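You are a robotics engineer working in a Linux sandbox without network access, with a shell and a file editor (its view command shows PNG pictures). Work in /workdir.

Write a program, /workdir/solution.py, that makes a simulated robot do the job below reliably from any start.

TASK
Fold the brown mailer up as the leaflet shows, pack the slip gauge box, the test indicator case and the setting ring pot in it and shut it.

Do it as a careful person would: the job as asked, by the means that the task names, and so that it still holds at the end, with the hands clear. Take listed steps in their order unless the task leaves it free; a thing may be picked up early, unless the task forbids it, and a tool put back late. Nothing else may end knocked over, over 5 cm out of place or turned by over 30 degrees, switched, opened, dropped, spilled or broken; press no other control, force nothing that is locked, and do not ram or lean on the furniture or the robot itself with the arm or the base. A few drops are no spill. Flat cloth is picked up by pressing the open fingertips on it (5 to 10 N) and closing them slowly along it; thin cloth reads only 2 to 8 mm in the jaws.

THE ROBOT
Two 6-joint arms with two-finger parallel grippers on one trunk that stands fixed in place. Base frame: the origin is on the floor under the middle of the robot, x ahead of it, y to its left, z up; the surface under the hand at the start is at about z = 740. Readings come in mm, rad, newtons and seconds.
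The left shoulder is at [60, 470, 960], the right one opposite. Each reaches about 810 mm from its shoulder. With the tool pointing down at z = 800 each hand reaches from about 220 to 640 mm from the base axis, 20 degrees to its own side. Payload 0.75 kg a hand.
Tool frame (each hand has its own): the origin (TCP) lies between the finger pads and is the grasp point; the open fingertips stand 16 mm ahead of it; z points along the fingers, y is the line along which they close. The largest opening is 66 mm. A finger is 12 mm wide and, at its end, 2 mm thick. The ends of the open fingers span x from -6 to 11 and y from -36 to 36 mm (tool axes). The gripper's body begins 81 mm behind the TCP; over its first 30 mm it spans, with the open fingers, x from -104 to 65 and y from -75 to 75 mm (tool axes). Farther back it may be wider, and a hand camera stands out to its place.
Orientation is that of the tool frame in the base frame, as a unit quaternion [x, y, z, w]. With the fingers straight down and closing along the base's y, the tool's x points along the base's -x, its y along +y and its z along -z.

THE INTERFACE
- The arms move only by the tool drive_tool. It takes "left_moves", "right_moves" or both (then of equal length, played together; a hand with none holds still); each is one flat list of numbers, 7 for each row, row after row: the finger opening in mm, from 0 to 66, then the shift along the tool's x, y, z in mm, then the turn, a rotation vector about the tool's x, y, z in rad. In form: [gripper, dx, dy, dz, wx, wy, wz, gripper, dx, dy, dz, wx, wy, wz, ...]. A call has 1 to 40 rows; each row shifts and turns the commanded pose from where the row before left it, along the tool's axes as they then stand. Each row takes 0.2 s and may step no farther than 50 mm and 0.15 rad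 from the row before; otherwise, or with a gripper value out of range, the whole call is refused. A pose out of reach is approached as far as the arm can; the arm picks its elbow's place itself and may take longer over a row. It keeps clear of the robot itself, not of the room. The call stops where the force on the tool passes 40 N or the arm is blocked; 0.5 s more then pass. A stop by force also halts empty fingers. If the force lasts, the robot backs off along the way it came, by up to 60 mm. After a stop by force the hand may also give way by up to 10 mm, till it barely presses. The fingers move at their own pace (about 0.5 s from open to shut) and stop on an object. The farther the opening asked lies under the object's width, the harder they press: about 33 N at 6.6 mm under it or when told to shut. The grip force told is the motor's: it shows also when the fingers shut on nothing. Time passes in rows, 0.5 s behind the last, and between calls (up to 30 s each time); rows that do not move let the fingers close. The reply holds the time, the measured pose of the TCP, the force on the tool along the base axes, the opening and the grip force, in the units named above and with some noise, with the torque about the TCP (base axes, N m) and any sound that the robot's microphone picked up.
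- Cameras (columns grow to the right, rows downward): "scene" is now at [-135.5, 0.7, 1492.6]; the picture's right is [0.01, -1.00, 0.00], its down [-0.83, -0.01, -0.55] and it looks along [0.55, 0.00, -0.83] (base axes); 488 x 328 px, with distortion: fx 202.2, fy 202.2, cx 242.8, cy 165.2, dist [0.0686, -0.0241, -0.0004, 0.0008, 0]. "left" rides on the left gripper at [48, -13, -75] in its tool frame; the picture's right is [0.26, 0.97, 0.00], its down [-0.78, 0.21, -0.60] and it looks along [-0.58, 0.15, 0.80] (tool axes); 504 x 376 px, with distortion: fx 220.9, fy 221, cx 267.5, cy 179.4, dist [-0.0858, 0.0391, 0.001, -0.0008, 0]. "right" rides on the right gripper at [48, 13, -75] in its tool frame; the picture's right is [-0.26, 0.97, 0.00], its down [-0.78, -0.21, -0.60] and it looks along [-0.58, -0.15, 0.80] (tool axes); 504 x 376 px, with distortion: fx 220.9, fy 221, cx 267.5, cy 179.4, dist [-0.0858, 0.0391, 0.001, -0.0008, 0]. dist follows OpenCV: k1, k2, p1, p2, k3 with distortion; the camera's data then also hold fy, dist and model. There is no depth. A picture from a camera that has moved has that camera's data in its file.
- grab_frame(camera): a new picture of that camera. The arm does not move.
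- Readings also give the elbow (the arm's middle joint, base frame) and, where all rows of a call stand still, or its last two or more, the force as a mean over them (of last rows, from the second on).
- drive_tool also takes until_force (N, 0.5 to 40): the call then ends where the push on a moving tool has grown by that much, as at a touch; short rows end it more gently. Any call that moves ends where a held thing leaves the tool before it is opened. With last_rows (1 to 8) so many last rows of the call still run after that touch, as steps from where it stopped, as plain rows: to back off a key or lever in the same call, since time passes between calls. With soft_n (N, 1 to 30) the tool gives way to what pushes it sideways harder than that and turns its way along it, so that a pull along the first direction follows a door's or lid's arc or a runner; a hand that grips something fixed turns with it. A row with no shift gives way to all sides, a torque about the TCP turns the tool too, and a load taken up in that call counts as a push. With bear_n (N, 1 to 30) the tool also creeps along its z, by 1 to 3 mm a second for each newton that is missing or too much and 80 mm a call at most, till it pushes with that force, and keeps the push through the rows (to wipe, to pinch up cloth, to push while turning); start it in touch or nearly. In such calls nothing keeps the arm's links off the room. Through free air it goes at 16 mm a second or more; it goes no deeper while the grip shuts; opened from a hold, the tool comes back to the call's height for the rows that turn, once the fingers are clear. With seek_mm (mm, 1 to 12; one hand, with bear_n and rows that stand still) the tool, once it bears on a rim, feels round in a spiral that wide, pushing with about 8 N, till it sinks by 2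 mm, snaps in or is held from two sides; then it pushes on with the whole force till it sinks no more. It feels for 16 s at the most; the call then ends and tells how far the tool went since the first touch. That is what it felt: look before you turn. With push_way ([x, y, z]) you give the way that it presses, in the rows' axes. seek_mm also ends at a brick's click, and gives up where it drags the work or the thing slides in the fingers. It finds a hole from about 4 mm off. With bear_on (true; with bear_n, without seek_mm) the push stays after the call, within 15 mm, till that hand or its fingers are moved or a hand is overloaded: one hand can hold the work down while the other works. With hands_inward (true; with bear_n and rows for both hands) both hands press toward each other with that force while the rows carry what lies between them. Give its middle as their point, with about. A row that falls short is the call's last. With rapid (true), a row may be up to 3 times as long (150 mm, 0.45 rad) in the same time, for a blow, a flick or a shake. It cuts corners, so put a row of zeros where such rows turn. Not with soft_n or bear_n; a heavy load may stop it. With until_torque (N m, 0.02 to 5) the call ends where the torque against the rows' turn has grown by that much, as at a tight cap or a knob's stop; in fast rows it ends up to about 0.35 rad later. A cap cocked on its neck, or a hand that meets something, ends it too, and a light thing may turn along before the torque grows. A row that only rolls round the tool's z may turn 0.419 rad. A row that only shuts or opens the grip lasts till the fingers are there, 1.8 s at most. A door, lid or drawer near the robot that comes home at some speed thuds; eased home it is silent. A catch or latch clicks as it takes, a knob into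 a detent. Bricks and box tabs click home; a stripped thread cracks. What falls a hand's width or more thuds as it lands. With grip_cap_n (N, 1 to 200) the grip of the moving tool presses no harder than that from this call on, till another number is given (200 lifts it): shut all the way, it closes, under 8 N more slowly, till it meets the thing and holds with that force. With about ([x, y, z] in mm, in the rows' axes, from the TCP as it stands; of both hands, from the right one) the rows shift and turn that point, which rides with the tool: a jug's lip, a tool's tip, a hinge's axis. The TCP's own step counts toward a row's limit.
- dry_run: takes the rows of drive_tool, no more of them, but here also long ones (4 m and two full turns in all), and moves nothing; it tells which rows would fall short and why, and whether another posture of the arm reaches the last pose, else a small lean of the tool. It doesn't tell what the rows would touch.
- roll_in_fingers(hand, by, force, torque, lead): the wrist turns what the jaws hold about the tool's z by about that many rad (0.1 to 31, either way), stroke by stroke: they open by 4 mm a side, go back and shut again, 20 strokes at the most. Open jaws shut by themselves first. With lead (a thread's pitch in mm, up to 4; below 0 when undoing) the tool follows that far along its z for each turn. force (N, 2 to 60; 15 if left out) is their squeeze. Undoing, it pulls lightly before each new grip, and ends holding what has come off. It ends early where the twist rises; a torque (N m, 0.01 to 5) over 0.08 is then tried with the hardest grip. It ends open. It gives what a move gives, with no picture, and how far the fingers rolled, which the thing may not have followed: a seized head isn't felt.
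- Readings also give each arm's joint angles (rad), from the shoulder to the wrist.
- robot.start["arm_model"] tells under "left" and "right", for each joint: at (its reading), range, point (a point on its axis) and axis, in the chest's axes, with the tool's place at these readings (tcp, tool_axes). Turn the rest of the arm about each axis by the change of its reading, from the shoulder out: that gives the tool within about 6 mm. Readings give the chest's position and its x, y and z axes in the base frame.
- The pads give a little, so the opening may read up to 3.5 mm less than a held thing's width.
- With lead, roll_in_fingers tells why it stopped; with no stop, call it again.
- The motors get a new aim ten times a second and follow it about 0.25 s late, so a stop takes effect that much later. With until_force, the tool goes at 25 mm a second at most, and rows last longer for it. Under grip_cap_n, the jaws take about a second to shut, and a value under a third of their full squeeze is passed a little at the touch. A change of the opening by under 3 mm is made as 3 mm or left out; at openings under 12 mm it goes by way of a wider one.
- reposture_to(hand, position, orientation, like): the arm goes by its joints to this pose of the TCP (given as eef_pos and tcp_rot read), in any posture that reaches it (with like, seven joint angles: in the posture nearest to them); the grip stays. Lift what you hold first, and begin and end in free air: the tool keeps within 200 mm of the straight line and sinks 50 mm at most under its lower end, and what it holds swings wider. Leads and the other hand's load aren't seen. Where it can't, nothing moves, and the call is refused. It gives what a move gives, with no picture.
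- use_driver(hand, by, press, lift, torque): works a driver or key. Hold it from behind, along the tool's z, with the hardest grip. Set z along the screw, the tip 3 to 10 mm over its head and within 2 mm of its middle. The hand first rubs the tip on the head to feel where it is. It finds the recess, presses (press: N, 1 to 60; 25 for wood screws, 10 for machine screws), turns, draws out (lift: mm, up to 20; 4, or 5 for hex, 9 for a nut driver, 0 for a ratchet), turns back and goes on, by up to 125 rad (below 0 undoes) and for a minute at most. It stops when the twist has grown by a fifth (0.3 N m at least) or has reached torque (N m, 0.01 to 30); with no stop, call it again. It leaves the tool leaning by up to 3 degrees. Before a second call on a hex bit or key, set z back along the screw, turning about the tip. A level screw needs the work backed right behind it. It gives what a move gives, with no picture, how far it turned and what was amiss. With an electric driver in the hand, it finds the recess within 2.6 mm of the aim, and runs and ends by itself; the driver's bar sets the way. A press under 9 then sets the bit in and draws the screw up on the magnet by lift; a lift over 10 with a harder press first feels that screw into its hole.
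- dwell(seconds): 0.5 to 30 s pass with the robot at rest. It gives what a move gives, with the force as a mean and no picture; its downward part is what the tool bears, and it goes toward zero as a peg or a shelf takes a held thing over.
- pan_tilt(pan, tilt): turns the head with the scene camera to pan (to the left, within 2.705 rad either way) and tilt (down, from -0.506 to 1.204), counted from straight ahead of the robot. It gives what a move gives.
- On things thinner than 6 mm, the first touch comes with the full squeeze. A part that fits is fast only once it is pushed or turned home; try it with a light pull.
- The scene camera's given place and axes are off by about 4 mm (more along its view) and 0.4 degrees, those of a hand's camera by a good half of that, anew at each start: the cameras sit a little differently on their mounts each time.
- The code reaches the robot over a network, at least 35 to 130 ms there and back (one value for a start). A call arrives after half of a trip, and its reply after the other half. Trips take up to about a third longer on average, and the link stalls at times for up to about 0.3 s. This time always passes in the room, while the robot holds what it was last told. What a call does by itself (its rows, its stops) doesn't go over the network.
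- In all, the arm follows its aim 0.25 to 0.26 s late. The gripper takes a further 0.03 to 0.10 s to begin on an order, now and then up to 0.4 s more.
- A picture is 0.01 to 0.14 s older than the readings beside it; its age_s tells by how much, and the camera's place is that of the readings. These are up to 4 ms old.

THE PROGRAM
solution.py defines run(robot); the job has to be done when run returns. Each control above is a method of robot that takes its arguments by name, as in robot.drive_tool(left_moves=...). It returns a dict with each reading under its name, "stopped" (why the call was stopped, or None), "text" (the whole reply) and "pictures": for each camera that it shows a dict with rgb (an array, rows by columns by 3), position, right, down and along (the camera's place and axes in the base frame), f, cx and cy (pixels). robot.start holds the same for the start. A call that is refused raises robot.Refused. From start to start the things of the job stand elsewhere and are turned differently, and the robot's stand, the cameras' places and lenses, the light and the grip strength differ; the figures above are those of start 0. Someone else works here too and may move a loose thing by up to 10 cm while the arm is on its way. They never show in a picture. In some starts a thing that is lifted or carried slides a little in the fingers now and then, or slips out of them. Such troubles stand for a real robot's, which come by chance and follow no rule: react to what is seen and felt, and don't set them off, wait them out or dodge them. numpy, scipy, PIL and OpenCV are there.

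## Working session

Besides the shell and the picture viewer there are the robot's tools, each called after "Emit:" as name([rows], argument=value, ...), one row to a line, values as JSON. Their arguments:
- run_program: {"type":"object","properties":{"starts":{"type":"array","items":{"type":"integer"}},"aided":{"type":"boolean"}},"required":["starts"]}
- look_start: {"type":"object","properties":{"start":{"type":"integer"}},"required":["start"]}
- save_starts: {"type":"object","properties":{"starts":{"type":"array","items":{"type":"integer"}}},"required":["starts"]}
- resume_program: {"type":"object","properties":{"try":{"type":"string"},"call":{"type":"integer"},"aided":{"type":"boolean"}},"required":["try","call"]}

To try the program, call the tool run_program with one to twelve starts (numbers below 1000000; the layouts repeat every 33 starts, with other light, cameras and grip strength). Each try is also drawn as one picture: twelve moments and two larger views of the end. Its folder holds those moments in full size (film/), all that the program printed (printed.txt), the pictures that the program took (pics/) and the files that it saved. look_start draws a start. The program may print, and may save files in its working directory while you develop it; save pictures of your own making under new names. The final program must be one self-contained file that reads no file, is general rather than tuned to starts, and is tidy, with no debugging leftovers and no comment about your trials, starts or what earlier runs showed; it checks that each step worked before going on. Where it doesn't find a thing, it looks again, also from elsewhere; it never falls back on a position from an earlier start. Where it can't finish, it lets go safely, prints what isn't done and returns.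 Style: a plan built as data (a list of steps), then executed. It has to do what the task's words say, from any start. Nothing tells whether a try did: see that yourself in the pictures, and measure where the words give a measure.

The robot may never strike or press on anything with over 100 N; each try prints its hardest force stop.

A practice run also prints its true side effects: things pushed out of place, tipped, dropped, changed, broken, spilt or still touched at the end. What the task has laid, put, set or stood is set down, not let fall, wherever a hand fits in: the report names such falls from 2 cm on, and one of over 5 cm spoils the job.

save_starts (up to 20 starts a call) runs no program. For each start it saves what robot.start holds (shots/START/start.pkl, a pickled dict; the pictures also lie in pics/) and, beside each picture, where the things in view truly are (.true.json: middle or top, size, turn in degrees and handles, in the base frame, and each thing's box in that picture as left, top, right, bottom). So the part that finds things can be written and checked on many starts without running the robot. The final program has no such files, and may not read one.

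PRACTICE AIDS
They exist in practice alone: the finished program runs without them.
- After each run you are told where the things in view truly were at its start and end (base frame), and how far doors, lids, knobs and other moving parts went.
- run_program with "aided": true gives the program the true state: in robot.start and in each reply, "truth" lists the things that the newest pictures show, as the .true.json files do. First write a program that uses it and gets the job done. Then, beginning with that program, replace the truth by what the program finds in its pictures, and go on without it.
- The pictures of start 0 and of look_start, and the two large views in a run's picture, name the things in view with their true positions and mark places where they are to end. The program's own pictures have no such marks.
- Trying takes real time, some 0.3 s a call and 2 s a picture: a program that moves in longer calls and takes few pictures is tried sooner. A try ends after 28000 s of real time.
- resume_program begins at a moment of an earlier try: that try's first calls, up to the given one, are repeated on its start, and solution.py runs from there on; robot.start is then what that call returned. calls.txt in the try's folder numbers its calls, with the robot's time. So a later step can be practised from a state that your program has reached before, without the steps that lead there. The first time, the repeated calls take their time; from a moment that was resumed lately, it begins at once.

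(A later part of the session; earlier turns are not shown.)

```bash
cd /workdir; cat src/p6_fold.py
```

```text
# ------------------------------------------------------------------------- making room on the bench

def near(place, other, distance, turn):
    return norm((place - other)[:2]) < distance and abs(wrap(place[2] - other[2])) < turn


def slide_path(clearance, points, start, goal):
    """The start, a place on the way and the goal of a flat thing's slide with the most room round it."""
    goal = vec(*goal[:2], start[2] + wrap(goal[2] - start[2]))

    def cost(middle):
        places = np.vstack([np.linspace(start, middle, 7)[1:], np.linspace(middle, goal, 7)[1:]])
        spots = vec(*(apply(on_bench(*place), points) for place in places))
        room = np.minimum(on_map(clearance, spots), 2 * (spots[..., 0] - UNDER_STAND) + 30).min(1)
        return (np.maximum(30 - room, 0) ** 2).sum() + norm(middle - start) + norm(goal - middle)
    middles = (vec(x, y, yaw) for yaw in (start[2], goal[2])
               for x in np.linspace(min(start[0], goal[0]) - 40, max(start[0], goal[0]), 6)
               for y in np.linspace(start[1], goal[1], 5))
    first = min(middles, key=cost)
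    simplex = first + np.vstack([ZERO, 10 * np.eye(3)])
    return [start, optimize.fmin(cost, first, maxfun=80, initial_simplex=simplex, disp=False), goal]


def tray_parking(job):
    """The place at the bench's front left where the tray is least in the way."""
    rim = rim_of(TRAY)

    def cost(place):
        points = apply(on_bench(*place), rim)
        lacks = (24 - on_map(job.clutter, points), UNDER_STAND - points[:, 0],
                 30 - on_map(job.support, 0.25 * points[:, :2] + 0.75 * place[:2]),
                 (-30 - on_map(job.support, points)) / 8, (290 - points[:, 1]) / 4)
        return (4 * np.maximum(lacks, 0).max(1).sum() + 0.1 * place[1] + 0.3 * abs(place[0] - 390)
                + 0.3 * abs(place[2] - job.tray[2]))
    yaws = 90 * (job.tray[2] // 90 + vec(0, 1))
    return min((vec(x, y, yaw) for x in range(280, 440, 6) for y in range(240, 460, 6) for yaw in yaws), key=cost)


def find_tray(job, view, distance):
    free = on_map(np.minimum(job.support, job.clutter), view.ground()) > 0
    place, clearness = seek_layers(view, off_bench(view) * free, TRAY_LAYERS, job.tray, distance,
                                   job.tray[2] + np.arange(-40, 41, 5), 7)
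    DEV.say('tray', place, '%.2f' % clearness, DEV.truth.get('outgoing tray', {}).get('centre'), loud=True)  #dev
    if clearness < 0.4:
        raise Setback('the tray is not in sight')
    job.tray = place


def slide_tray(job, goal):
    """Drags the tray by its rim."""
    arm = job.left
    mailer = distance_map(footprint(outlines(folded(job.angles, job.rig.frame))))
    path = slide_path(np.minimum(job.clutter, mailer + 20), rim_of(TRAY), job.tray, goal)

    def grip(place, height, edge, facing):
        T = tool(vec(0, edge * (TRAY[1] / 2 - 1.5), height), -UP, facing * X)
        return job.local(on_bench(*place) @ T)

    def ease(choice):
        poses = [job.rig.frame @ grip(place, height, *choice) for place in path for height in (5, 60)]
        joints = [arm.solve(T) for T in poses]
        if min(map(arm.margin, joints)) < 0.05 or np.abs(np.diff(joints, axis=0)).max() > 2.5:
            return -np.inf
        return min(job.rig.room(arm.balls(q, 30)[8:], vec((0, 0, 0, 0))) for q in joints)
    choice = max(itertools.product((-1, 1), repeat=2), key=ease)
    arm.travel(grip(job.tray, 50, *choice), 28)
    job.view(arm)  #dev
    arm.move(grip(job.tray, 18, *choice))
    arm.learn()
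    arm.move(grip(job.tray, 5.5, *choice), step=8)
    width = arm.set_grip(0)
    DEV.st('rim', arm)  #dev
    if not 0.5 < width < 8:
        raise Setback("the tray's rim is not between the fingers")
    arm.move(*(grip(place, 5.5, *choice) for a, b in zip(path, path[1:]) for place in np.linspace(a, b, 4)[1:]),
             step=15, turn=0.06)
    job.tray = path[-1]
    DEV.st('slid', arm)  #dev
    arm.set_grip(20)
    arm.move(grip(job.tray, 80, *choice))


def look_at_tray(job):
    job.stand_aside(job.left)
    find_tray(job, job.view(), 200)


def park_tray(job):
    look_at_tray(job)
    slide_tray(job, job.tray_away)
    look_at_tray(job)


def flat_site(job):
    """Where the flat blank lies best for both hands, clear of the stand and the leaflet."""
    def cost(place):
        points = apply(on_bench(*place), np.vstack([RIM_POINTS[::3], (-85, 335, 0), (-45, 400, 0)]))
        lacks = (45 - on_map(job.clutter, points), 190 - points[:, 0])
        return (np.maximum(lacks, 0).max(1) ** 2).sum() / 8 + norm((place - (408, -42, -152)) * (0.5, 1, 2))
    options = itertools.product(range(384, 409, 4), range(-54, -23, 6), range(-158, -145, 3))
    return min(map(np.array, options), key=cost).astype(float)


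def drag_poses(job, arm, point, places):
    """The poses of a fingertip that stays on one point of the blank, or None if it cannot."""
    spots = [apply(on_bench(*place), point) for place in places]
    creep = np.cumsum([0.2 * (b - a) @ on_bench(*place)[:3, :3] for a, b, place in zip(spots, spots[1:], places)], 0)
    if inside_blank(point + creep).min() < 14:
        return None
    for dip, swing in ((62, -30), (62, -10), (75, -20), (50, -30), (42, -25)):
        way = spots[len(spots) // 2] - arm.shoulder
        azimuth = np.degrees(np.arctan2(way[1], way[0])) + swing * arm.side
        poses = [aim(spot + 0.5 * UP, azimuth, dip, tip=TIP + 5 * X) for spot in spots]
        joints = [arm.solve(T) for T in (shifted(poses[0], 50 * UP), *poses, shifted(poses[-1], 50 * UP))]
        if min(map(arm.margin, joints)) > 0.15 and np.abs(np.diff(joints, axis=0)).max() < 0.7:
            if job.rig.room(vec(*(arm.balls(q, 0)[8:] for q in joints)), vec((0, 0, 0, 0))).min() > 8:
                return [job.local(T) for T in poses]
    return None


def drag_blank(job):
    """Slides and turns the flat blank a stretch toward its site, under two fingertips."""
    rim = RIM_POINTS[::4]
    tray = distance_map(footprint([apply(on_bench(*job.tray), block(TRAY)[:16])]))
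    start, middle, goal = slide_path(np.minimum(job.clutter, tray), rim, job.place, job.flat_site)
    goal = goal + np.clip((goal - start) / 3, (-10, -10, -6), (10, 10, 6))
    stretch = np.vstack([np.linspace(start, middle, 5)[:-1], np.linspace(middle, goal, 7)])
    points = [vec(x, y, CARD) for x, y in ((0, 235), (0, -80), (0, 160), (0, 0))]
    points += [vec(s * x, y, CARD) for s in SIDES
               for x, y in ((180, 0), (130, 0), (110, -75), (60, -80), (110, 75), (95, 172), (55, 190))]
    for count in range(len(stretch), 1, -1):
        places = stretch[:count]
        left, right = ([poses for point in points if (poses := drag_poses(job, arm, point, places))]
                       for arm in job.arms)

        def gap(pair):
            return min((job.rig.frame @ a - job.rig.frame @ b)[1, 3] for a, b in zip(*pair))
        pair = max(itertools.product(left, right), key=gap, default=None)
        if pair and gap(pair) > 170:
            paths = dict(zip(job.arms, pair))
            break
    else:
        places = np.linspace(start, vec(*goal[:2], start[2]), 7)[:4]
        paths = next(({arm: poses} for arm in job.arms if (poses := drag_poses(job, arm, points[3] + 50 * Y, places))), None)
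        if paths is None:
            raise Setback('the blank is out of reach')
    for arm, poses in paths.items():
        arm.travel(shifted(poses[0], 50 * UP), 0)
    job.glance(job.right)
    force = 8
    job.rig.move({arm: [shifted(poses[0], 8 * UP)] for arm, poses in paths.items()})
    job.rig.move({arm: [poses[0], Way(poses[0], -force * UP)] for arm, poses in paths.items()}, step=4)
    job.rig.move({arm: [Way(b, force * (0.45 * unit((b - a)[:3, 3] + 1e-3 * UP) - UP))
                        for a, b in zip(poses, poses[1:])] + [Way(poses[-1], -force * UP)]
                  for arm, poses in paths.items()}, step=12)
    DEV.st('dragged', job.right)  #dev
    job.rig.move({arm: [poses[-1], shifted(poses[-1], 50 * UP)] for arm, poses in paths.items()})
    job.place = places[-1]


# ------------------------------------------------------------------------------ folding up the box

SETTING_TIME = 8


def press(arm, T, force):
    """Sets the fingertips down at a pose and bears on them."""
    arm.move(shifted(T, 8 * UP))
    arm.move(T, Way(T, -force * UP), step=4)


def lift_off(arm, height=60):
    arm.move(arm.goal, shifted(arm.goal, height * UP))


def pinch(arm, what):
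    if not 0.7 < arm.set_grip(0) < 9:
        raise Setback(f'{what} is not between the fingers')


def lift_front_edge(arm):
    """Lifts the blank's front edge by the friction of one fingertip, till the back crease gives."""
    hinge, radius, grip, top = vec(24, 56.5, 0), 166, 30, 72

    def edge(angle, r, lift=0):
        T = aim(ZERO, 90, ramp(angle, (8, top), (85, 64)), -90)
        return with_finger(T, -Y, grip, hinge + r * heading(270, -angle) + lift * UP)

    def force(angle):
        return (-ramp(angle, (25, 60), (10, 6)) * heading(270, -angle)
                + ramp(angle, (0, 15, 25), (0, 2.3, 1.8)) * heading(270, -angle - 90))
    arm.move(edge(0, radius + 9, 20), edge(0, radius + 5, 5), grip=grip, step=25)
    arm.learn()
    arm.move(edge(0, radius + 4), Way(edge(0, radius + 4), -3 * UP), Way(edge(0, radius), force(0) - 4 * UP),
             step=3)
    DEV.st('edge', arm, finger(edge(0, 0), -Y, grip))  #dev
    hinge = hinge + (arm.at - edge(0, radius))[:3, 3]
    arm.move(*(Way(edge(a, radius - a / top), force(a)) for a in np.r_[0, 2, np.linspace(6.5, top, 11)]), step=40)
    DEV.st('top', arm, finger(edge(0, 0), -Y, grip))  #dev
    arm.move(*(Way(edge(a, radius + 0.3 * max(0, 32 - a)), force(a) * soft(a, 32, 52))
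               for a in np.linspace(top - 6, 22, 8)), edge(22, radius + 25))


def open_up(job):
    """Breaks the back and front creases, so that fingers can get behind those walls."""
    arm, holder = job.left, job.right
    hold = aim((10, 85, CARD), 240, 48)

    def seesaw(back, front):
        frames = folded({'back': back, 'front': front})
        return {name: inverse(frames['back']) @ frame for name, frame in frames.items()}

    def front_grip(back, slope, r=23):
        return seesaw(back, slope - back)['front'] @ aim((45 - (r - 23) * 0.47, -56.5 - r, 1.5), 65, 0, -90)

    def raised():
        views = [job.view(), job.view(arm)]
        DEV.before(job, views, ['back'], 'seesaw')  #dev

        def score(back):
            frames = {name: job.rig.frame @ T for name, T in seesaw(back, job.angles['front']).items()}
            return agreement(views, frames, ~CARRIED[CREASES.index('back')])
        DEV.say('seesaw', max(range(0, 60, 2), key=score), DEV.angles().get('back'), loud=True)  #dev
        return max(range(0, 60, 2), key=score)
    holder.travel(shifted(hold, 70 * UP), 0)
    arm.travel(aim((24, -150, 110), 90, 85, -90), 30)
    job.glance(arm)
    press(holder, hold, 20)
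    DEV.st('hold', holder)  #dev
    if job.angles['back'] < 14:
        lift_front_edge(arm)
    back = raised()
    if back < 12:
        raise Setback('the front edge has slipped off the finger')
    slope = max(back + max(8, job.angles['front']), 32)
    arm.move(front_grip(back, slope, 75), front_grip(back, slope), grip=36)
    pinch(arm, 'the front wall')
    DEV.st('pinch', arm)  #dev
    lift_off(holder, 50)
    holder.move(aim((120, 130, 150), 240, 48))
    arm.move(*(front_grip(back * share, max(slope, s)) for share, s in ((0.7, 40), (0.3, 50), (0, 60), (0, 75), (0, 90))))
    DEV.st('bent', arm)  #dev
    arm.move(front_grip(0, 70), front_grip(0, 50))
    arm.set_grip(25)
    arm.move(front_grip(0, 50, 100))
    job.angles.update(back=back, front=48)


def raise_back(job):
    """Folds the back wall far over the base, so that it springs back to upright."""
    arm, holder = job.right, job.left
    start, top = job.angles['back'], 156
    holds = [aim((-176, -15, CARD), azimuth, 45, -45) for azimuth in (65, 69, 73, 77, 81, 86)]
    hold = next((T for T in holds if holder.can(shifted(T, 47 * UP), T)), holds[-1])

    def push(angle, r=None, gap=0, moment=None):
        r = r or ramp(angle, (30, 80, 115, 135), (195, 100, 50, 45))
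        moment = ramp(angle, (134, 142, 152, 160), (170, 400, 600, 620)) if moment is None else moment
        frame = folded({'back': angle})['back']
        return Way(aim(apply(frame, (-65, 56.5 + r, -gap)), 235, ramp(angle, (85, 150), (20, 60))),
                   frame[:3, 2] * moment / r * soft(angle, start, start + 40))
    holder.travel(shifted(hold, 47 * UP), 0)
    if start < 40:
        under = max(40, 182 * np.tan(np.radians(start)) - 22)
        arm.travel(aim((-40, 290, under), 235, 20), 0)
        approach = aim((-65, 238, under + 4), 235, 20)
    else:
        arm.travel(push(start, gap=40).pose, 0)
        approach = push(start, gap=10).pose
    job.glance(holder)
    press(holder, hold, 22)
    DEV.st('hold', holder)  #dev
    arm.move(approach)
    DEV.st('under', arm)  #dev
    arm.move(*(push(a) for a in range(30, 131, 10) if a > start))
    DEV.st('130', arm)  #dev
    arm.move(*(push(a) for a in (137, 142, 146)))
    angle = 146
    for _ in range(16):     # the ears bear on the side walls and give way only slowly
        if angle < top and arm.felt < 24:
            angle = min(angle + 3, top)
            arm.move(push(angle))
        elif angle < top or (arm.at - arm.goal)[2, 3] > 6:
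            job.rig.wait(1.5)
    job.rig.wait(SETTING_TIME)
    DEV.st('held', arm)  #dev
    arm.move(*(push(a, 45, 0, 170 * (a - 90) / 60) for a in range(150, 89, -15)), push(78, 45, 15, 0),
             aim((10, 170, 90), 235, 35))
    lift_off(holder, 50)
    job.angles['back'] = 88


def front_grip(arm, angle, r=15, out=0):
    """A hand over the front wall, on its own side."""
    s, lean = arm.side, 12
    point = vec(s * (-52 - (r - 12) * np.tan(np.radians(lean))), -56.5 - r, CARD / 2 - out)
    return folded({'front': angle})['front'] @ tool(point, vec(s * sin(lean), cos(lean), 0), s * X)


def take_front(job, arm, site):
    """Pinches the front wall, stands it upright and slides the box to a site; gives the hand's pose."""
    slopes = [a for a in (80, 85, 89) if a > job.angles['front'] - 3] or [89]
    angle = next((a for a in slopes if arm.can(front_grip(arm, a, 72), front_grip(arm, a))), 80)
    out = 34 * sin(max(0, angle - job.angles['front']))
    arm.travel(front_grip(arm, angle, 72, out), 32 + 1.3 * out)
    job.glance(arm)
    arm.move(front_grip(arm, angle, 14, out))
    pinch(arm, 'the front wall')
    DEV.st('front', arm)  #dev
    start, goal = job.rig.frame, on_bench(*site)
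    shares = np.linspace(0, 1, 2 + int(norm(job.place - site) / 12))
    arm.move(*(job.local(between(start, goal, share)) @ shifted(front_grip(arm, angle), UP) for share in shares))
    job.rig.frame = goal
    hold = front_grip(arm, 90 + out / 8)
    arm.move(hold)
    arm.learn(0.7)
    arm.move(hold, settle=1)
    job.angles['front'] = 89
    job.glance(arm)
    DEV.st('carried', arm)  #dev
    return arm.goal


def leave_front(job, arm):
    """Lets the front wall spring back as far as it will, and draws the hand off."""
    arm.move(arm.goal)
    if job.notes & {'left wall', 'right wall'}:
        arm.set_grip(24)
    else:
        arm.move(front_grip(arm, 80, 15, 8))
        arm.set_grip(48)
        job.angles['front'] = 52
        job.rig.frame = job.rig.frame @ pose(None, 10 * Y)
    arm.move(shifted(arm.goal, -58 * arm.goal[:3, 2]))


def wall_site(job):
    return vec(ramp(job.depth(-300), (600, 640), (385, 405)), -85, -90)


def packing_site(job):
    return vec(394, -15, -90)


def carry(job, site):
    """Slides the box to a site by its front wall."""
    arm = job.left if apply(job.rig.frame, -56 * Y)[1] > -170 else job.right
    take_front(job, arm, site(job))
    leave_front(job, arm)


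def fold_ears(job, s):
    """Sweeps one side's ears far in, while the other hand holds the front wall upright."""
    arm = job.arms[s > 0]
    hold = take_front(job, arm.other, wall_site(job))
    arm.other.move(Way(hold, -12 * UP), step=6)
    for wall, end, azimuth in (('front', -1, 180), ('back', 1, 165)):
        if job.angles[f'{SIDES[s]} {wall} ear'] > 82:
            continue

        def at(x, y, z):
            return aim(vec(x, end * y, z), azimuth, 42, 90, side=s)

        def push(angle, moment, gap=0):
            frame = job.frames(**{f'right {wall} ear': angle})[f'right {wall} ear']
            T = aim(apply(frame, (138, end * 74.5, -2 - gap)), azimuth, 42, 90, side=s)
            return Way(T, vec(s, 1, 1) * frame[:3, 2] * moment / 43)
        arm.travel(at(150, 105, 45), 0)
        arm.move(at(128, 100, 19), at(128, 85, 19))
        arm.move(*(push(a, 70 * soft(a, 0, 15)) for a in (*range(0, 136, 15), 145)))
        DEV.st('ear', arm)  #dev
        job.rig.wait(SETTING_TIME)
        arm.move(*(push(a, a - 80) for a in (130, 110, 95, 80)), push(70, 0, 30))
        DEV.st('rest', arm)  #dev
        job.angles[f'{SIDES[s]} {wall} ear'] = 90
    leave_front(job, arm.other)


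def flap_frame(job, side, lid, y=168):
    """A frame on the crease of a wing (side -1 or 1) or the tuck flap (0): x outward, z the way it folds."""
    point = (87 * side, y, CARD / 2) if side else (5, 219, CARD / 2)
    return job.frames(lid=lid)['lid'] @ twist(np.radians(90 - 90 * side) * UP, point)


def at_flap(frame, lean, camera, u, n=0, grip=0, turn=0, force=ZERO):
    """A hand that straddles a flap from its free edge, the tip of the finger on its inside at u, n."""
    T = with_finger(tool(ZERO, vec(-cos(lean), sin(lean), 0), camera * Y), UP, grip, vec(u, 0, n))
    return Way(frame @ hinged(ZERO, -Y, turn) @ T, force, grip)


def square_back(job, arm):
    """Takes the lid by a wing and stands the back wall upright; the crease's friction keeps it so."""
    def wing(u, grip=0, y=176):
        return at_flap(flap_frame(job, -arm.side, job.angles['lid'], y), 40 * arm.side, arm.side, u, grip / 2, grip)
    arm.travel(wing(75, 50, 215).pose, 50)
    arm.move(wing(24, 50))
    pinch(arm, 'the wing')
    job.angles['back'] = 91
    arm.move(wing(24), step=8, settle=2)
    DEV.st('square', arm)  #dev
    arm.set_grip(30)
    arm.move(wing(75, 30, 215))


def at_wall(s, x, z, lean, tilt, grip, force=(0, 0), outer=False):
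    """A hand astride a side wall, with the tip of its inner or outer finger at x, z."""
    T = twist(np.radians(lean * s) * Y) @ aim(ZERO, 90, 90 - tilt)
    return Way(with_finger(T, (s if outer else -s) * X, grip, vec(s * x, 0, z)), vec(s * force[0], 0, force[1]), grip)


def on_inner_wall(s, stand, roll, r=36, moments=(0, 0), gap=0):
    """The inner finger on the inner wall; the moments are about the foot and the top of the wall."""
    frames = folded({'right outer': stand, 'right top': roll / 2, 'right inner': roll / 2})
    x, _, z = apply(frames['right inner'], (158.2 + r, 0, -gap))
    top = apply(frames['right top'], (154.7, 0, CARD / 2))
    if roll >= 60:
        force = np.linalg.solve([[-z, x - 98.3], [top[2] - z, x - top[0]]], moments)
    else:
        force = frames['right inner'][::2, 2] * moments[1] / (r + 4)
    total = stand + roll
    return at_wall(s, x, z, ramp(total, (14, 70, 120, 225), (45, 34, 15, 0)), 25 * soft(total, 120, 175),
                   ramp(total, (70, 120, 180), (0, 40, 56)), force)


def lock_wall(job, s):
    """Squeezes the rolled wall and rocks it under a downward push, which works its tabs into the base."""
    arm, clicks = job.arms[s > 0], job.rig.clicks

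    def squeeze(lean, width, z=11):
        return at_wall(s, 96.3 + 40 * np.tan(np.radians(max(0, -lean))), z, lean, 25, width, outer=True)
    arm.move(squeeze(0, 44, 26), squeeze(0, 36, 16), settle=2)
    for z in (10, 7, 6):
        arm.learn(0.7)
        arm.move(squeeze(0, 32, z), settle=3)
        DEV.st('low', arm)  #dev
        arm.move(squeeze(0, 26, z).pose, grip=0, settle=5)
        for lean in (5, -4, 5, -4, 0):
            if arm.width > 12:
                DEV.st('stall', arm)  #dev
                arm.move(squeeze(lean, arm.width, z + 2).pose, settle=3)
        if arm.width < 12:
            break
        arm.move(squeeze(0, 34, 14), settle=3)
    for lean in (-6, 5, -6, 5, -6, 5, 0, -8, 5, -8, 5, -8, 5, 0, -10, 5, -10, 5, -10, 5):
        DEV.st('rock', arm)  #dev
        if job.rig.clicks >= clicks + 2 or arm.width > 14:
            break
        if lean:
            arm.move(Way(squeeze(lean, 9).pose, -11 * UP), settle=2)
        else:
            arm.move(squeeze(0, 14, 14), settle=3)
            arm.set_grip(0)
    arm.move(squeeze(0, arm.width).pose)
    DEV.st('rock', arm)  #dev
    if job.rig.clicks > clicks and arm.width < 12:
        job.notes.add(f'{SIDES[s]} wall')
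    job.angles.update(dict.fromkeys(named(s, 'outer', 'top', 'inner'), 90))
    arm.move(at_wall(s, 80, 16, 0, 25, 30), settle=3)
    arm.move(shifted(arm.goal, vec(0, -25, 74)))


def reroll_wall(job, s):
    """Stands up a side wall that has sprung back half rolled, with the outer finger against its outside."""
    arm, start = job.arms[s > 0], job.angles[f'{SIDES[s]} outer']

    def outside(stand, r=34, gap=0):
        x, _, z = apply(folded({'right outer': stand})['right outer'], (98.3 + r, 0, -gap))
        return at_wall(s, x, z, 116 - stand, 20 * soft(stand, 65, 90), 64, (-7 * soft(stand, start, 90), 0), True)
    arm.travel(outside(start, 90, 26).pose, 64)
    arm.move(outside(start, 50, 9), outside(start, 34, 7))
    arm.learn()
    DEV.st('outside', arm)  #dev
    arm.move(*map(outside, np.linspace(start, 90, 6)), step=20, settle=2)
    DEV.st('stood', arm)  #dev
    arm.move(*(at_wall(s, 100, z, lean, 25, grip, (-push, 0), True)
               for z, lean, grip, push in ((35, 24, 54, 7), (33, 14, 46, 7), (26, 4, 42, 5))), step=3, turn=0.04)
    DEV.st('rolled', arm)  #dev


def roll_wall(job, s):
    """Rolls a side wall over the ears and locks it, while the other hand holds the front wall upright."""
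    arm, holder = job.arms[s > 0], job.arms[s < 0]
    stand, top, inner = (job.angles[name] for name in named(s, 'outer', 'top', 'inner'))
    roll = top + inner
    hold = take_front(job, holder, wall_site(job))
    bearing = Way(hold, -12 * UP)
    holder.move(bearing, step=6)
    if not job.notes & {'left wall', 'right wall'} and roll < 160:
        square_back(job, arm)
    if roll >= 160:
        arm.travel(at_wall(s, 70, 80, 0, 25, 44).pose, 44)
    elif stand > 30 and roll > 45:
        reroll_wall(job, s)
    else:
        if stand + roll / 2 < 18:
            holder.move(hold)
            arm.travel(on_inner_wall(s, 14, 0, 90).pose, 0)
            holder.move(hinged(-208 * s * X, -s * Y, 5) @ hold)
            DEV.st('tilt', arm.other)  #dev
            arm.move(on_inner_wall(s, 4, 0, 65), on_inner_wall(s, 4, 0))
            holder.move(hold, bearing, step=6)
            DEV.st('under', arm)  #dev
        else:
            start = on_inner_wall(s, stand, roll, gap=25)
            arm.travel(start.pose, start.grip)
        arm.move(*(on_inner_wall(s, a, max(roll, 30 * soft(a, 10, 40)), 36, (100, 120 * soft(a, 10, 40)))
                   for a in range(15, 86, 10) if a > min(stand, 80)))
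        DEV.st('stood', arm)  #dev
        arm.move(*(on_inner_wall(s, 90, a, ramp(a, (90, 135), (36, 30)), (100, 90))
                   for a in (40, 50, 60, 75, 90, 105, 120, 135) if a > min(roll, 130)), step=10)
        DEV.st('rolled', arm)  #dev
    if (arm.at - arm.goal)[2, 3] > 7:
        raise Setback('the inner wall has caught on an ear')
    lock_wall(job, s)
    leave_front(job, holder)
```

```bash
cd /workdir; cat src/p7_pack.py src/p8_plan.py
```

```text
# -------------------------------------------------------------------------------------- packing it

# Its size and its label's (see block), its ranges of warmth and greenness, and where and how far
# rolled inward it is set down in the box.
Item = namedtuple('Item', 'name size label warmth greenness spot roll')
ITEMS = (Item('slip gauge box', (72, 42, 20, 4), (50, 14, 0, 0), (0.28, 2), (-0.35, 0.25), (55, 3), -18),
         Item('test indicator case', (66, 46, 21, 5), (40, 20, 0, 0), (0.4, 3), (-3, -0.4), (-53, 3), 18),
         Item('setting ring pot', (42, 42, 21, 21), (22, 22, 0, 11), (-3, -0.35), (-0.4, 0.4), (2, -3), 0))


def find_item(job, item, view, guess, distance):
    """The place of a thing by its colour and its white label, and how clear it is."""
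    colour = (cv2.inRange(view.warmth, *item.warmth) & cv2.inRange(view.greenness, *item.greenness)) / 255
    pale = (soft(abs(view.warmth - 0.05), 0.28, 0.18) * soft(abs(view.greenness), 0.25, 0.15)
            * (view.light > 0.5 * np.percentile(view.light, 75)))
    free = on_map(np.minimum(job.support + 40, job.clutter + 20), view.ground()) > 0
    layers = ((block(item.size, 6, TRAY_FLOOR), -0.5), (block(item.size, 0, TRAY_FLOOR), 1),
              (block(item.label, 0, TRAY_FLOOR + item.size[2]), -2))
    found = seek_layers(view, (colour - pale) * free, layers, guess, distance, range(0, 180, 10) if item.roll else [0], 2)
    DEV.item(job, item, view, guess, distance, found)  #dev
    return found


def pack(job, item):
    """Takes a thing from where it lies and sets it down in the box."""
    arm, width = job.left, item.size[1]
    grasp = aim(9.5 * UP, 90, 60)

    def rolled(roll):
        return hinged(np.sign(roll) * width / 2 * X, Y, roll) @ grasp

    def over(place, turn, roll, height):
        return shifted(on_bench(*place[:2], place[2] + turn) @ hinged(12 * UP, Y, roll) @ grasp,
                       (TRAY_FLOOR + height) * UP)

    def ease(choice):
        joints = [arm.solve(over(place, *choice, height)) for height in (0, 70)]
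        if min(map(arm.margin, joints)) < 0.1 or np.abs(joints[0] - joints[1]).max() > 0.8:
            return -np.inf
        room = job.rig.room(arm.balls(joints[0], 60)[8:], vec((0, 0, 0, 0)))
        return min(room, 12) - abs(choice[1]) / 4 - abs(joints[0][3]) - abs(joints[0][5])
    job.stand_aside(job.right)
    place = find_item(job, item, view_tray(job), job.tray, 250)
    turns = (-90, 90) if item.roll else range(0, 360, 30)
    choice = max(itertools.product(turns, (0, -12, 12)), key=ease)
    arm.travel(job.local(over(place, *choice, 70)), width + 19)
    job.rig.wait(0.5)
    again = find_item(job, item, job.view(arm), place, 40)
    place = vec(*again[:2], place[2] + wrap(again[2] - place[2], 180) * bool(item.roll))
    arm.move(job.local(over(place, *choice, 20)))
    arm.learn()
    arm.move(job.local(over(place, *choice, 0)), step=10)
    if abs(arm.set_grip(0) - width + 1) > 3.5:
        raise Setback(f'the {item.name} is not between the fingers')
    DEV.st('grip', arm)  #dev
    arm.move(job.local(over(place, *choice, 90)), carrying=True)

    def into(height, back=0, inward=0):
        return shifted(rolled(item.roll), vec(item.spot[0] + inward * np.sign(item.roll), item.spot[1] - back,
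                                              CARD + height))
    arm.travel(into(80, 20, 3))
    job.glance(arm)
    if arm.width < width - 5:
        raise Setback(f'the {item.name} has slipped out')
    arm.move(into(25, 0, 3), carrying=True)
    arm.learn()
    arm.move(into(-1), step=8, carrying=True)
    DEV.st('down', arm)  #dev
    arm.set_grip(width + 5)
    arm.move(into(20, 0, 4), into(110, 30, 20))
    job.view(arm)  #dev
    DEV.say('item', apply(inverse(DEV.place()), DEV.truth[item.name]['centre']), wrap(DEV.truth[item.name]['yaw'] - place_of(DEV.place())[2] - 90, 180), DEV.truth[item.name].get('tilt'), loud=True)  #dev
    job.notes.add(item.name)


def view_tray(job):
    job.left.travel(job.local(viewpoint(job.left, vec(*job.tray[:2], BENCH), 0, 85, 0, 300)), 66)
    job.rig.wait(0.5)
    return job.view(job.left)


# ------------------------------------------------------------------------------------- shutting it

def fold_tuck(job):
    """Creases the tuck flap between the fingers, while the other hand holds the lid by its side."""
    arm, holder, lid = job.right, job.left, job.angles['lid']

    def hold(*args, **options):
        return at_flap(flap_frame(job, -1, lid, 170), 15, -1, *args, **options)

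    def flap(*args, **options):
        return at_flap(flap_frame(job, 0, lid), 30, -1, *args, **options)
    start = job.angles['tuck']
    holder.travel(hold(75, 18, 36).pose, 36)
    job.glance(holder)
    holder.move(hold(-12, 18, 36))
    pinch(holder, 'the lid')
    holder.move(hold(-12, force=-6 * UP))
    DEV.st('hold', holder)  #dev
    arm.travel(flap(62, 18, 36, start).pose, 36)
    arm.move(flap(12, 18, 36, start))
    pinch(arm, 'the tuck flap')
    job.rig.move({holder: [hold(-12, force=vec(0, 2, -6))], arm: [flap(12, turn=a) for a in np.linspace(start, 92, 8)]})
    DEV.st('p92', arm)  #dev
    job.rig.wait(5)
    arm.move(*(flap(12, turn=a) for a in (80, 65, 54)))
    arm.set_grip(30)
    arm.move(flap(70, 15, 30, 54))
    holder.move(hold(-12))
    holder.set_grip(24)
    holder.move(hold(65, 12, 24))
    job.angles['tuck'] = 52


def on_lid(job, angle, y, gap=0, force=0):
    """The right hand's shut fingers on the sloping lid, at a given y."""
    frame = job.frames(lid=angle)['lid']
    point = apply(frame, (20, 109.5, 0))
    point = point + frame[:3, 1] * (y - point[1]) / frame[1, 1] + gap * UP
    T = aim(ZERO, 190, 45)
    corner = max((vec(x, w, 16) for x in (-2, 8) for w in (-2, 2)), key=lambda c: T[:3, :3] @ c @ frame[:3, 2])
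    return Way(shifted(T, point - apply(T, corner)), -force * UP)


def fold_wings(job):
    """Creases the lid and both wings, and lowers the lid so that the wings stay inside the walls."""
    def both(path, **options):
        job.rig.move({arm: path(-arm.side) for arm in job.arms}, **options)

    def wing(s, lid, *args, y=168, lean=15, **options):
        return at_flap(flap_frame(job, s, lid, y), -lean * s, -s, *args, **options)

    def sweep(s, lid, angle, force=None):
        """The inside finger, come round to the wing's outside, wedges it toward the other finger."""
        r, d = 32, ramp(angle, (0, 45, 90, 150), (8, 4, 1.5, 2))
        u, n = r * cos(angle) + d * sin(angle), r * sin(angle) - d * cos(angle)
        if force is None:
            force = flap_frame(job, s, lid)[:3, :3] @ vec(-sin(angle), 0, cos(angle)) * 3 * soft(angle, 60, 80)
        return wing(s, lid, u, n, ramp(angle, (0, 70, 95), (10, n + 16, n + 4)), force=force, y=180, lean=22)

    def leave(s):
        return [wing(s, 46, u, n, 38, y=180, lean=22) for u, n in ((0, 30), (20, 28), (50, 28))]
    def bend(angles):
        both(lambda s: [wing(s, ramp(max(angles.values()), (60, 90), (10, 2)), 12, turn=a) for a in np.linspace(bent[s], angles[s], 7)[1:]])
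        bent.update(angles)
    start = job.angles['lid']
    bent = {s: job.angles[f'{SIDES[s]} wing'] for s in SIDES}
    for arm in job.arms:
        arm.travel(shifted(wing(-arm.side, start, 100, 15, 30, bent[-arm.side]).pose, 30 * UP), 30, wrist=-1)
    job.glance(job.left)
    both(lambda s: [wing(s, start, u, 15, 30, bent[s]) for u in (60, 12)])
    both(lambda s: [wing(s, start, 12, turn=bent[s])], settle=4)
    if not all(0.7 < arm.width < 6 for arm in job.arms):
        raise Setback('a wing is not between the fingers')
    DEV.st('pinch', job.left)  #dev
    if max(bent.values()) < 20:
        both(lambda s: [wing(s, a, 12, force=vec(0, -soft(a, 10, 16), -5)) for a in (start, 8, 16, 24, 32, 20, 10)])
    DEV.st('L10', job.left)  #dev
    for s in SIDES:
        bend({s: 108, -s: 60})
        job.rig.wait(SETTING_TIME)
        DEV.st('p108', job.arms[s > 0])  #dev
        bend({s: 60, -s: 60})
    both(lambda s: [wing(s, 10, 12, 12, 24, 60)], settle=2)
    both(lambda s: [wing(s, 10, 60, 12, 24, 60), wing(s, 10, 64, 12, 24, 30), wing(s, 10, 46, 18, 24)])
    DEV.st('off', job.left)  #dev
    both(lambda s: [sweep(s, 10, a) for a in (55, 65, 75, 90, 100, 112)])
    DEV.st('w112', job.left)  #dev
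    both(lambda s: [sweep(s, a, 112, vec(-3 * s, -1, -2)) for a in (15, 25, 35, 46)])
    DEV.st('L46', job.left)  #dev
    job.angles.update({'lid': 46, 'left wing': 100, 'right wing': 100})
    job.right.move(*leave(1))
    job.right.travel(on_lid(job, 46, -5, 35).pose, 0, wrist=-1)
    job.right.move(on_lid(job, 46, -5, 0, 2), step=12)
    DEV.st('handed', job.right)  #dev
    job.left.move(*leave(-1), shifted(leave(-1)[-1].pose, vec(-60, -30, 30)))
    job.right.move(*(on_lid(job, a, -5, 0, 3) for a in (52, 62, 72)), step=10)
    job.rig.wait(3)
    DEV.st('pushed', job.right)  #dev
    job.right.move(on_lid(job, 55, -5, 0, 1), on_lid(job, 42, -5), on_lid(job, 40, -5, 40))
    job.angles.update({'lid': 40, 'left wing': 88, 'right wing': 88})


def shut_lid(job):
    """Steers the tuck flap behind the front wall with one finger and closes the lid with the other."""
    arm, backstop = job.left, job.right
    lid, tuck = job.angles['lid'], job.angles['tuck']

    def behind(y, z, force=0):
        T = tool(ZERO, heading(180, 52) - np.tan(np.radians(12)) * Y, -Y)
        return Way(with_finger(T, -UP, 60, vec(28, y, z)), -force * UP)

    def fork(dip):
        return tool(ZERO, heading(90, dip) + 0.3 * X, -X)

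    def steer(a, b, r, grip, gap=0):
        """The front finger on the tuck flap, with the lid at the angle a and the flap at b."""
        frames = job.frames(lid=a, tuck=b)
        point = apply(frames['tuck'], (0, 219 + r, -gap))
        push = ramp(b, (tuck, 92), (0, 175)) / r
        weight = max(0, ramp(a, (40, 70), (20, 220)) - push * (r + 109.5 * cos(b))) / 75 * (grip < 45)
        force = frames['tuck'][:3, :3] @ vec(0, ramp(b, (60, 100), (-0.4, 0)), 1) * push
        T = with_finger(fork(ramp(b, (50, 105), (86, 76))), -Y, grip, point)
        return Way(shifted(T, T[:3, 2]), force + frames['lid'][:3, 2] * weight, grip)

    def close(a, grip, dip, force, gap=0):
        frame = job.frames(lid=a)['lid']
        return Way(with_finger(fork(dip), Y, grip, apply(frame, (0, 182, -gap))), force * frame[:3, 2], grip)
    backstop.travel(behind(78, 60).pose, 60)
    arm.travel(shifted(steer(lid, tuck, 32, 50, 25).pose, 20 * UP), 50)
    job.glance(arm)
    backstop.move(behind(72, 20), behind(66, 8), step=20)
    backstop.learn()
    backstop.move(behind(62, 6), behind(62, 0), behind(62, 0, 10), step=4)
    arm.move(steer(lid, tuck, 32, 50, 10))
    arm.learn()
    DEV.st('stop', backstop)  #dev
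    top = max(lid + 2, 50)
    for b in np.linspace(tuck, 104, 5):
        arm.move(steer(ramp(b, (tuck, 76), (lid, top)), b, 32, 50), step=10)
        DEV.st('t%.0f' % b, arm)  #dev
        arm.learn(0.5)
    arm.move(Way(arm.goal, job.rig.frame[:3, :3].T @ arm.force), grip=38, settle=2)
    for a, b in ((52, 116), (58, 116), (64, 116), (69, 114), (73, 110)):
        if a > lid:
            arm.move(steer(a, b, 38 * cos(a - 14) / sin(b), 38), step=10)
            DEV.st('%d/%d' % (a, b), arm)  #dev
            arm.learn(0.5)
    arm.trim = np.zeros(6)
    arm.move(close(74, 46, 76, 2.5), close(76, 56, 78, 3))
    DEV.st('away', arm)  #dev
    for a, force in ((82, 4), (87, 5), (90, 8), (90, 12)):
        arm.move(close(a, 56, 80, force), settle=2)
        DEV.st('L%d' % a, arm)  #dev
    job.rig.wait(SETTING_TIME)
    job.rig.move({arm: [close(90, 56, 80, 0), close(90, 56, 80, 0, 80)], backstop: [behind(62, 0), behind(78, 60)]})
    job.angles.update(lid=89, tuck=90)


def in_trays_way(job):
    """How far the box has to go to the right, so that the tray can come back."""
    box = apply(job.rig.frame, block((200, 116, 0, 0)))
    return box[:, 1].max() + 35 - apply(on_bench(*job.tray_home), block(TRAY))[:, 1].min()


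def push_box(job):
    arm, distance = job.left, min(in_trays_way(job) + 10, 220)
    job.stand_aside(job.right)
    arm.travel(aim((-135, 0, 45), 0, 50), 66)
    job.glance(arm)
    arm.move(aim((-115, 0, 18), 0, 50), aim((distance - 102, 0, 18), 0, 50), step=12)
    arm.move(aim((distance - 130, 0, 50), 0, 50))
    job.rig.frame = job.rig.frame @ pose(None, distance * X)


def return_tray(job):
    look_at_tray(job)
    slide_tray(job, job.tray_home)
    look_at_tray(job)


# ---------------------------------------------------------------------------------------- the plan

# What is done, how it is told that it is done, the creases that it may turn, the steps that must
# still hold when it is tried, and how often it may be tried.
Step = namedtuple('Step', 'title act done creases needs tries', defaults=((), (), 4))


TRIES = 3  #dev
def placing(title, site):
    return Step(title, lambda job: carry(job, site), lambda job: near(job.place, site(job), 45, 10), ['front'])


FOR_WALLS = placing('turn the box to face the robot', wall_site)
FOR_PACKING = Step('bring the box to the middle', lambda job: carry(job, packing_site),
                   lambda job: near(job.place, packing_site(job), 16, 5) or job.angles['lid'] > 25)
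FLAT = Step('slide the blank between the hands', drag_blank,
            lambda job: near(job.place, job.flat_site, 14, 5), tries=8)
FOR_BACK = Step('bring the blank back between the hands', lambda job: carry(job, lambda job: job.flat_site),
                lambda job: near(job.place, job.flat_site, 24, 7), ['front'])


def ears(s):
    creases = named(s, 'front ear', 'back ear')
    return Step(f'fold the {SIDES[s]} ears in', lambda job: fold_ears(job, s),
                lambda job: min(job.angles[name] for name in creases) > 78, ['front', 'back', *creases], [FOR_WALLS])


def wall(s):
    return Step(f'roll the {SIDES[s]} wall and lock it', lambda job: roll_wall(job, s),
                lambda job: f'{SIDES[s]} wall' in job.notes,
                ['front', 'back', *named(s, 'outer', 'top', 'inner')], [FOR_WALLS, ears(s)], TRIES)  #dev


def packing(item):
    return Step(f'pack the {item.name}', lambda job: pack(job, item), lambda job: item.name in job.notes,
                needs=[FOR_PACKING])


LID_PARTS = ['lid', 'tuck', 'left wing', 'right wing']
WINGS = Step('fold the wings in and lower the lid', fold_wings,
             lambda job: job.angles['lid'] > 30 and min(job.angles['left wing'], job.angles['right wing']) > 76,
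             LID_PARTS, [FOR_PACKING], 2)
PLAN = [
    Step('find the things', Job.survey, lambda job: job.tray is not None),
    Step('get to know the arms', Job.calibrate, lambda job: len(job.rounds) > 0),
    Step('slide the tray aside', park_tray,
         lambda job: near(job.tray, job.tray_away, 20, 20)),
    FLAT,
    Step('get to know the arms at the site', Job.calibrate, lambda job: len(job.rounds) > 1),
    Step('break the front and back creases', open_up,
         lambda job: job.angles['front'] > 28 and job.angles['back'] > 14, ['front', 'back', 'lid'], tries=3),
    Step('stand the back wall up', raise_back, lambda job: job.angles['back'] > 80, ['back', 'lid'], [FOR_BACK], 3),
    FOR_WALLS,
    ears(-1),
    ears(1),
    wall(1),
    wall(-1),
    FOR_PACKING,
    *map(packing, ITEMS),
    Step('crease the tuck flap', fold_tuck, lambda job: job.angles['tuck'] > 38, ['lid', 'tuck'], [FOR_PACKING]),
    WINGS,
    Step('shut the lid', shut_lid, lambda job: job.angles['lid'] > 84, LID_PARTS, [FOR_PACKING, WINGS]),
    Step("clear the tray's place", push_box, lambda job: in_trays_way(job) < 5),
    Step('slide the tray back', return_tray, lambda job: near(job.tray, job.tray_home, 20, 10)),
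]


class Unfinished(Exception):
    """A step has failed as often as it may."""


def back_off(job):
    """Takes the load off both hands, opens them a little and draws them back."""
    for arm in job.arms:
        try:
            arm.rest()
            arm.move(arm.goal, grip=min(66, arm.width + 14 * (arm.width > 0.7)), settle=3)
            way = unit(np.maximum(-arm.goal[:3, 2], (-1, -1, 0.3)))
            if apply(arm.goal, TIP)[2] < 170:
                arm.move(shifted(arm.goal, 60 * way), step=15)
        except Setback as setback:
            print(f'backing off: {setback}')


def carry_out(job, step):
    for attempt in range(step.tries):
        if step.done(job):
            return
        for needed in step.needs:
            carry_out(job, needed)
        DEV.begin(job, step, attempt)  #dev
        job.attempt = attempt
        try:
            step.act(job)
        except Setback as setback:
            print(f'{step.title}: {setback}')
            DEV.trouble(job)  #dev
            back_off(job)
        if job.rounds:
            job.look(step.creases)
    if not step.done(job):
        raise Unfinished(step.title)


def run(robot):
    job = Job(robot)
    for index, step in enumerate(PLAN):
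        if DEV.skip(job, index): continue  #dev
        try:
            carry_out(job, step)
        except (Setback, Unfinished) as trouble:
            back_off(job)
            print(f'Stopped ({trouble}). Not done: ' + '; '.join(step.title for step in PLAN[index:]))
            return
    print('The mailer is folded, packed and shut.')
```

```bash
cd /workdir; cat src/d_dev.py; (timeout 500 python3 dev/trk.py rec 072 073 075 076 2>&1 | tail -40)
```

```text
import pickle, time, traceback, base64, zlib
np.set_printoptions(precision=1, suppress=True, linewidth=200)
TRUE = {'front': 'front wall', 'back': 'back wall', 'lid': 'lid', 'tuck': 'tuck flap'}
for _s in ('left', 'right'):
    TRUE.update({f'{_s} {a}': f'{_s} {b}' for a, b in (('front ear', 'front ear'), ('back ear', 'back ear'), ('wing', 'lid wing'), ('outer', 'outer wall'), ('top', 'wall top'), ('inner', 'inner wall'))})
SHORT = {k: ''.join(w[0] for w in k.split()) if ' ' in k else k[0].upper() for k in TRUE}


class Dev:
    def __init__(s):
        s.n = 0; s.log = []; s.pics = []; s.truth = {}; s.fresh = []; s.t0 = time.time(); s.snaps = []; s.stamp = {}; s.lines = []; s.looks = []; s.bias = np.zeros(3); s.index = 0; s.items = []

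    def note(s, r):
        if r.get('truth'):
            s.fresh = [t['name'].replace('brown mailer ', '') for t in r['truth']]
            for n, t in zip(s.fresh, r['truth']): s.truth[n] = t; s.stamp[n] = s.n

    def say(s, *a, loud=False):
        s.lines.append((loud, f'{s.n} ' + ' '.join(map(str, a))))

    def called(s, rig, name, k, r):
        s.n += 1; s.note(r); s.rig = rig
        s.log.append((s.n, name, k, {a: b for a, b in r.items() if a != 'pictures'}, time.time() - s.t0, time.process_time()))
        if name == 'grab_frame' and 'pictures' in r:
            s.pics.append(dict(r['pictures'][k['camera']], cam=k['camera'], n=s.n, tag=s.tag, truth=dict(s.truth), fresh=list(s.fresh), stamp=dict(s.stamp)))
    tag = ''

    def place(s):
        t = s.truth.get('brown mailer'); return on_bench(*t['centre'][:2], t['yaw']) if t else s.rig.frame

    def angles(s, fresh=False):
        return {k: s.truth[n]['now'] for k, n in TRUE.items() if n in s.truth and (not fresh or n in s.fresh)}

    def st(s, tag, arm, tip=TIP):
        B = arm.rig.frame; P = inverse(B) @ on_bench(*place_of(s.place()) + s.bias); snd = [l for l in arm.rig.reply['text'].split('\n') if 'heard' in l]
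        F = B[:3, :3].T @ vec(*arm.rig.reply[arm.name + '_wrist_force']); f = lambda v: ','.join('%.0f' % x for x in v)
        s.say(f" {tag} {arm.name[0]} {f(apply(arm.at, tip))} e{f(apply(arm.at, tip) - apply(arm.goal, tip))} F{f(F)} g{arm.width} box{f(place_of(P))} t{s.truth.get('brown mailer', {}).get('tilt')}", s.brief(s.angles(True)), *snd)

    def brief(s, A): return ' '.join(f'{SHORT[k]}={v:.0f}' for k, v in A.items() if abs(v) > 1.5)

    def state(s, job):
        d = {k: v for k, v in vars(job).items() if k not in ('rig', 'left', 'right', 'arms', 'sightings', 'clutter', 'support')}
        return pickle.dumps(dict(job=d, frame=job.rig.frame, bias=s.bias, index=s.index, n=s.n, truth=s.truth,
            maps=[None if m is None else zlib.compress(np.packbits(m <= 0).tobytes()) for m in (job.clutter, job.support)],
            arms=[{k: v for k, v in vars(a).items() if k != 'rig'} for a in job.arms]))

    def restore(s, job, blob):
        d = pickle.loads(blob); vars(job).update(d['job']); job.rig.frame = d['frame']; s.bias = d['bias']; s.index = d['index']; s.n = d['n']; s.truth = dict(d['truth'], **s.truth)
        for a, v in zip(job.arms, d['arms']): vars(a).update(v)
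        job.clutter, job.support = (distance_map(np.unpackbits(np.frombuffer(zlib.decompress(m), np.uint8))[:MAP.shape[0] * MAP.shape[1]].reshape(MAP.shape[:2]) > 0) for m in d['maps'])
        job.rig.obstacles = [job.mailer_distance, job.leaflet_distance]

    def begin(s, job, step, attempt):
        s.tag = step.title[:22]; s.say('==', step.title, attempt or '', 't=%.0f' % job.rig.reply['time_s'], loud=True); s.snaps.append((s.n, step.title, s.state(job)))

    def skip(s, job, index):
        if index == 0:
            s.note(job.rig.robot.start); s.rig = job.rig
            s.stop = STOP
            if RESUME:
                blob, count, n = RESUME[min(RESUME, key=lambda t: abs(t - job.rig.reply['time_s']))]
                s.restore(job, zlib.decompress(base64.b64decode(blob))); s.n = n; s.stop = s.index + count
        if index < s.index or index >= s.stop: return True
        s.index = index

    def trouble(s, job):
        for a in job.arms: s.st('trouble', a)
        job.view(); job.view(job.left); job.view(job.right)

    def record(s, job, views, creases, kind):
        s.looks.append(dict(kind=kind, n=s.n, tag=s.tag, pics=list(range(len(s.pics) - len(views), len(s.pics))), cameras=[v.camera for v in views], slack=[v.slack for v in views],
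            known=[zlib.compress(np.packbits(v.known > 0).tobytes()) for v in views], place=job.place, angles=dict(job.angles), creases=list(creases), creased=set(job.creased), notes=set(job.notes),
            true=(place_of(s.place()) + s.bias, s.angles()), truth=dict(s.truth), stamp=dict(s.stamp)))

    def before(s, job, views, creases, kind):
        if not job.creased and len(s.looks) == 0 and not RESUME: s.bias = job.place - place_of(s.place())
        s.record(job, views, creases, kind)
        if kind == 'look' and CHEAT: job.place = place_of(s.place()) + s.bias; job.angles.update(s.angles())

    def after(s, job, fit):
        T = s.angles(); e = fit.place - place_of(s.place()) - s.bias; e[2] = wrap(e[2])
        s.say('look', fit.place, 'err', e, np.round(fit.shares, 2) * 100, s.brief(T), '| err', ' '.join(f'{SHORT[k]}={fit.angles[k] - v:.0f}' for k, v in T.items() if abs(fit.angles[k] - v) > 3), loud=True)

    def item(s, job, item, view, guess, distance, found):
        s.items.append((len(s.pics) - 1, item.name, view.camera, guess, distance, s.bias)); t = s.truth.get(item.name)
        if t: e = found[0] - vec(*t['centre'][:2], t['yaw']); e[2] = wrap(e[2], 180) * bool(item.roll)
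        s.say('found', item.name[:4], found[0], '%.2f' % found[1], t and e, t and t.get('tilt'))

    def glance(s, job, view, angles):
        s.record(job, [view], [], 'glance')

    def save(s):
        pickle.dump(dict(log=s.log, pics=s.pics, snaps=s.snaps, lines=s.lines, looks=s.looks, items=s.items), open('log.pkl', 'wb'))


DEV = Dev(); RESUME = None; STOP = 99; CHEAT = False
_print = print


def print(*a):
    DEV.say('!!', *a, loud=True)


_run = run


def run(robot):
    try: _run(robot)
    except Exception: DEV.say(traceback.format_exc(), loud=True)
    finally:
        DEV.say('real %.0f s, cpu %.0f s, pics %d' % (time.time() - DEV.t0, time.process_time(), len(DEV.pics)), loud=True); DEV.save()
072_start11 199 stand the back wall up True [ 3.4 -2.7  0.3] [81. 84. 74.] rbe=-38>0
072_start11 314 roll the right wall an True [ 5.4 -3.6  0.9] [95. 85. 95.] rt=80>95
072_start11 346 roll the left wall and True [ 5.6 -3.2  0. ] [96. 93. 99.] lt=80>49 li=99>49
072_start11 537 shut the lid True [ 4.5 -3.5  0.6] [90. 98. 96.] L=91>82 rw=89>68
072_start26 218 stand the back wall up True [ 0.3 -0.3 -0.4] [85. 82. 81.] rbe=-27>0
072_start26 333 roll the right wall an True [ 2.  -0.9 -0.4] [91. 88. 93.] rt=80>94
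072_start26 365 roll the left wall and True [ 1.1 -0.6 -0.4] [93. 97. 94.] li=99>78
072_start26 509 fold the wings in and  True [ 0.4 -1.1 -0. ] [83. 99. 98.] lw=86>7
072_start26 539 shut the lid True [ 1.1 -0.4  0.3] [91. 98. 98.] L=91>82 lw=89>66 rw=89>67
072_start28 205 stand the back wall up True [ 0.3 -0.6  0.9] [72. 83. 74.] rbe=-39>0
072_start28 320 roll the right wall an True [ 1.1 -0.9  0. ] [97. 93. 86.] rt=80>52 ri=99>51
072_start3 201 stand the back wall up True [ 2.8 -1.1 -0.8] [85. 80. 70.] rbe=-36>0
072_start3 316 roll the right wall an True [ 4.5 -1.8 -0.4] [94. 96. 81.] ri=99>83
072_start3 345 roll the left wall and True [ 5.  -2.  -0.3] [95. 95. 85.] 
072_start31 239 stand the back wall up True [-0.5 -1.   0.2] [74. 74. 73.] rbe=-34>0
072_start31 354 roll the right wall an True [ 1.2 -0.7  0.3] [93. 90. 81.] rt=80>94
072_start31 389 roll the left wall and True [ 1.  -0.4  0.9] [93. 99. 85.] lt=80>51 li=99>50
072_start31 591 shut the lid True [-0.2 -0.7  0.3] [94. 98. 93.] L=92>84 lw=89>65 rw=89>64
075_start28 374 roll the left wall and True [ 1.7 -0.7  0.3] [97. 96. 88.] lt=21>50 li=63>35
076_start28 377 roll the left wall and True [ 1.8 -0.7  0.6] [96. 96. 91.] lt=80>51 li=99>51
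rec 56 bad 20 cpu mean 1.0 max 1.4 std [1.8 1.  0.5]
```

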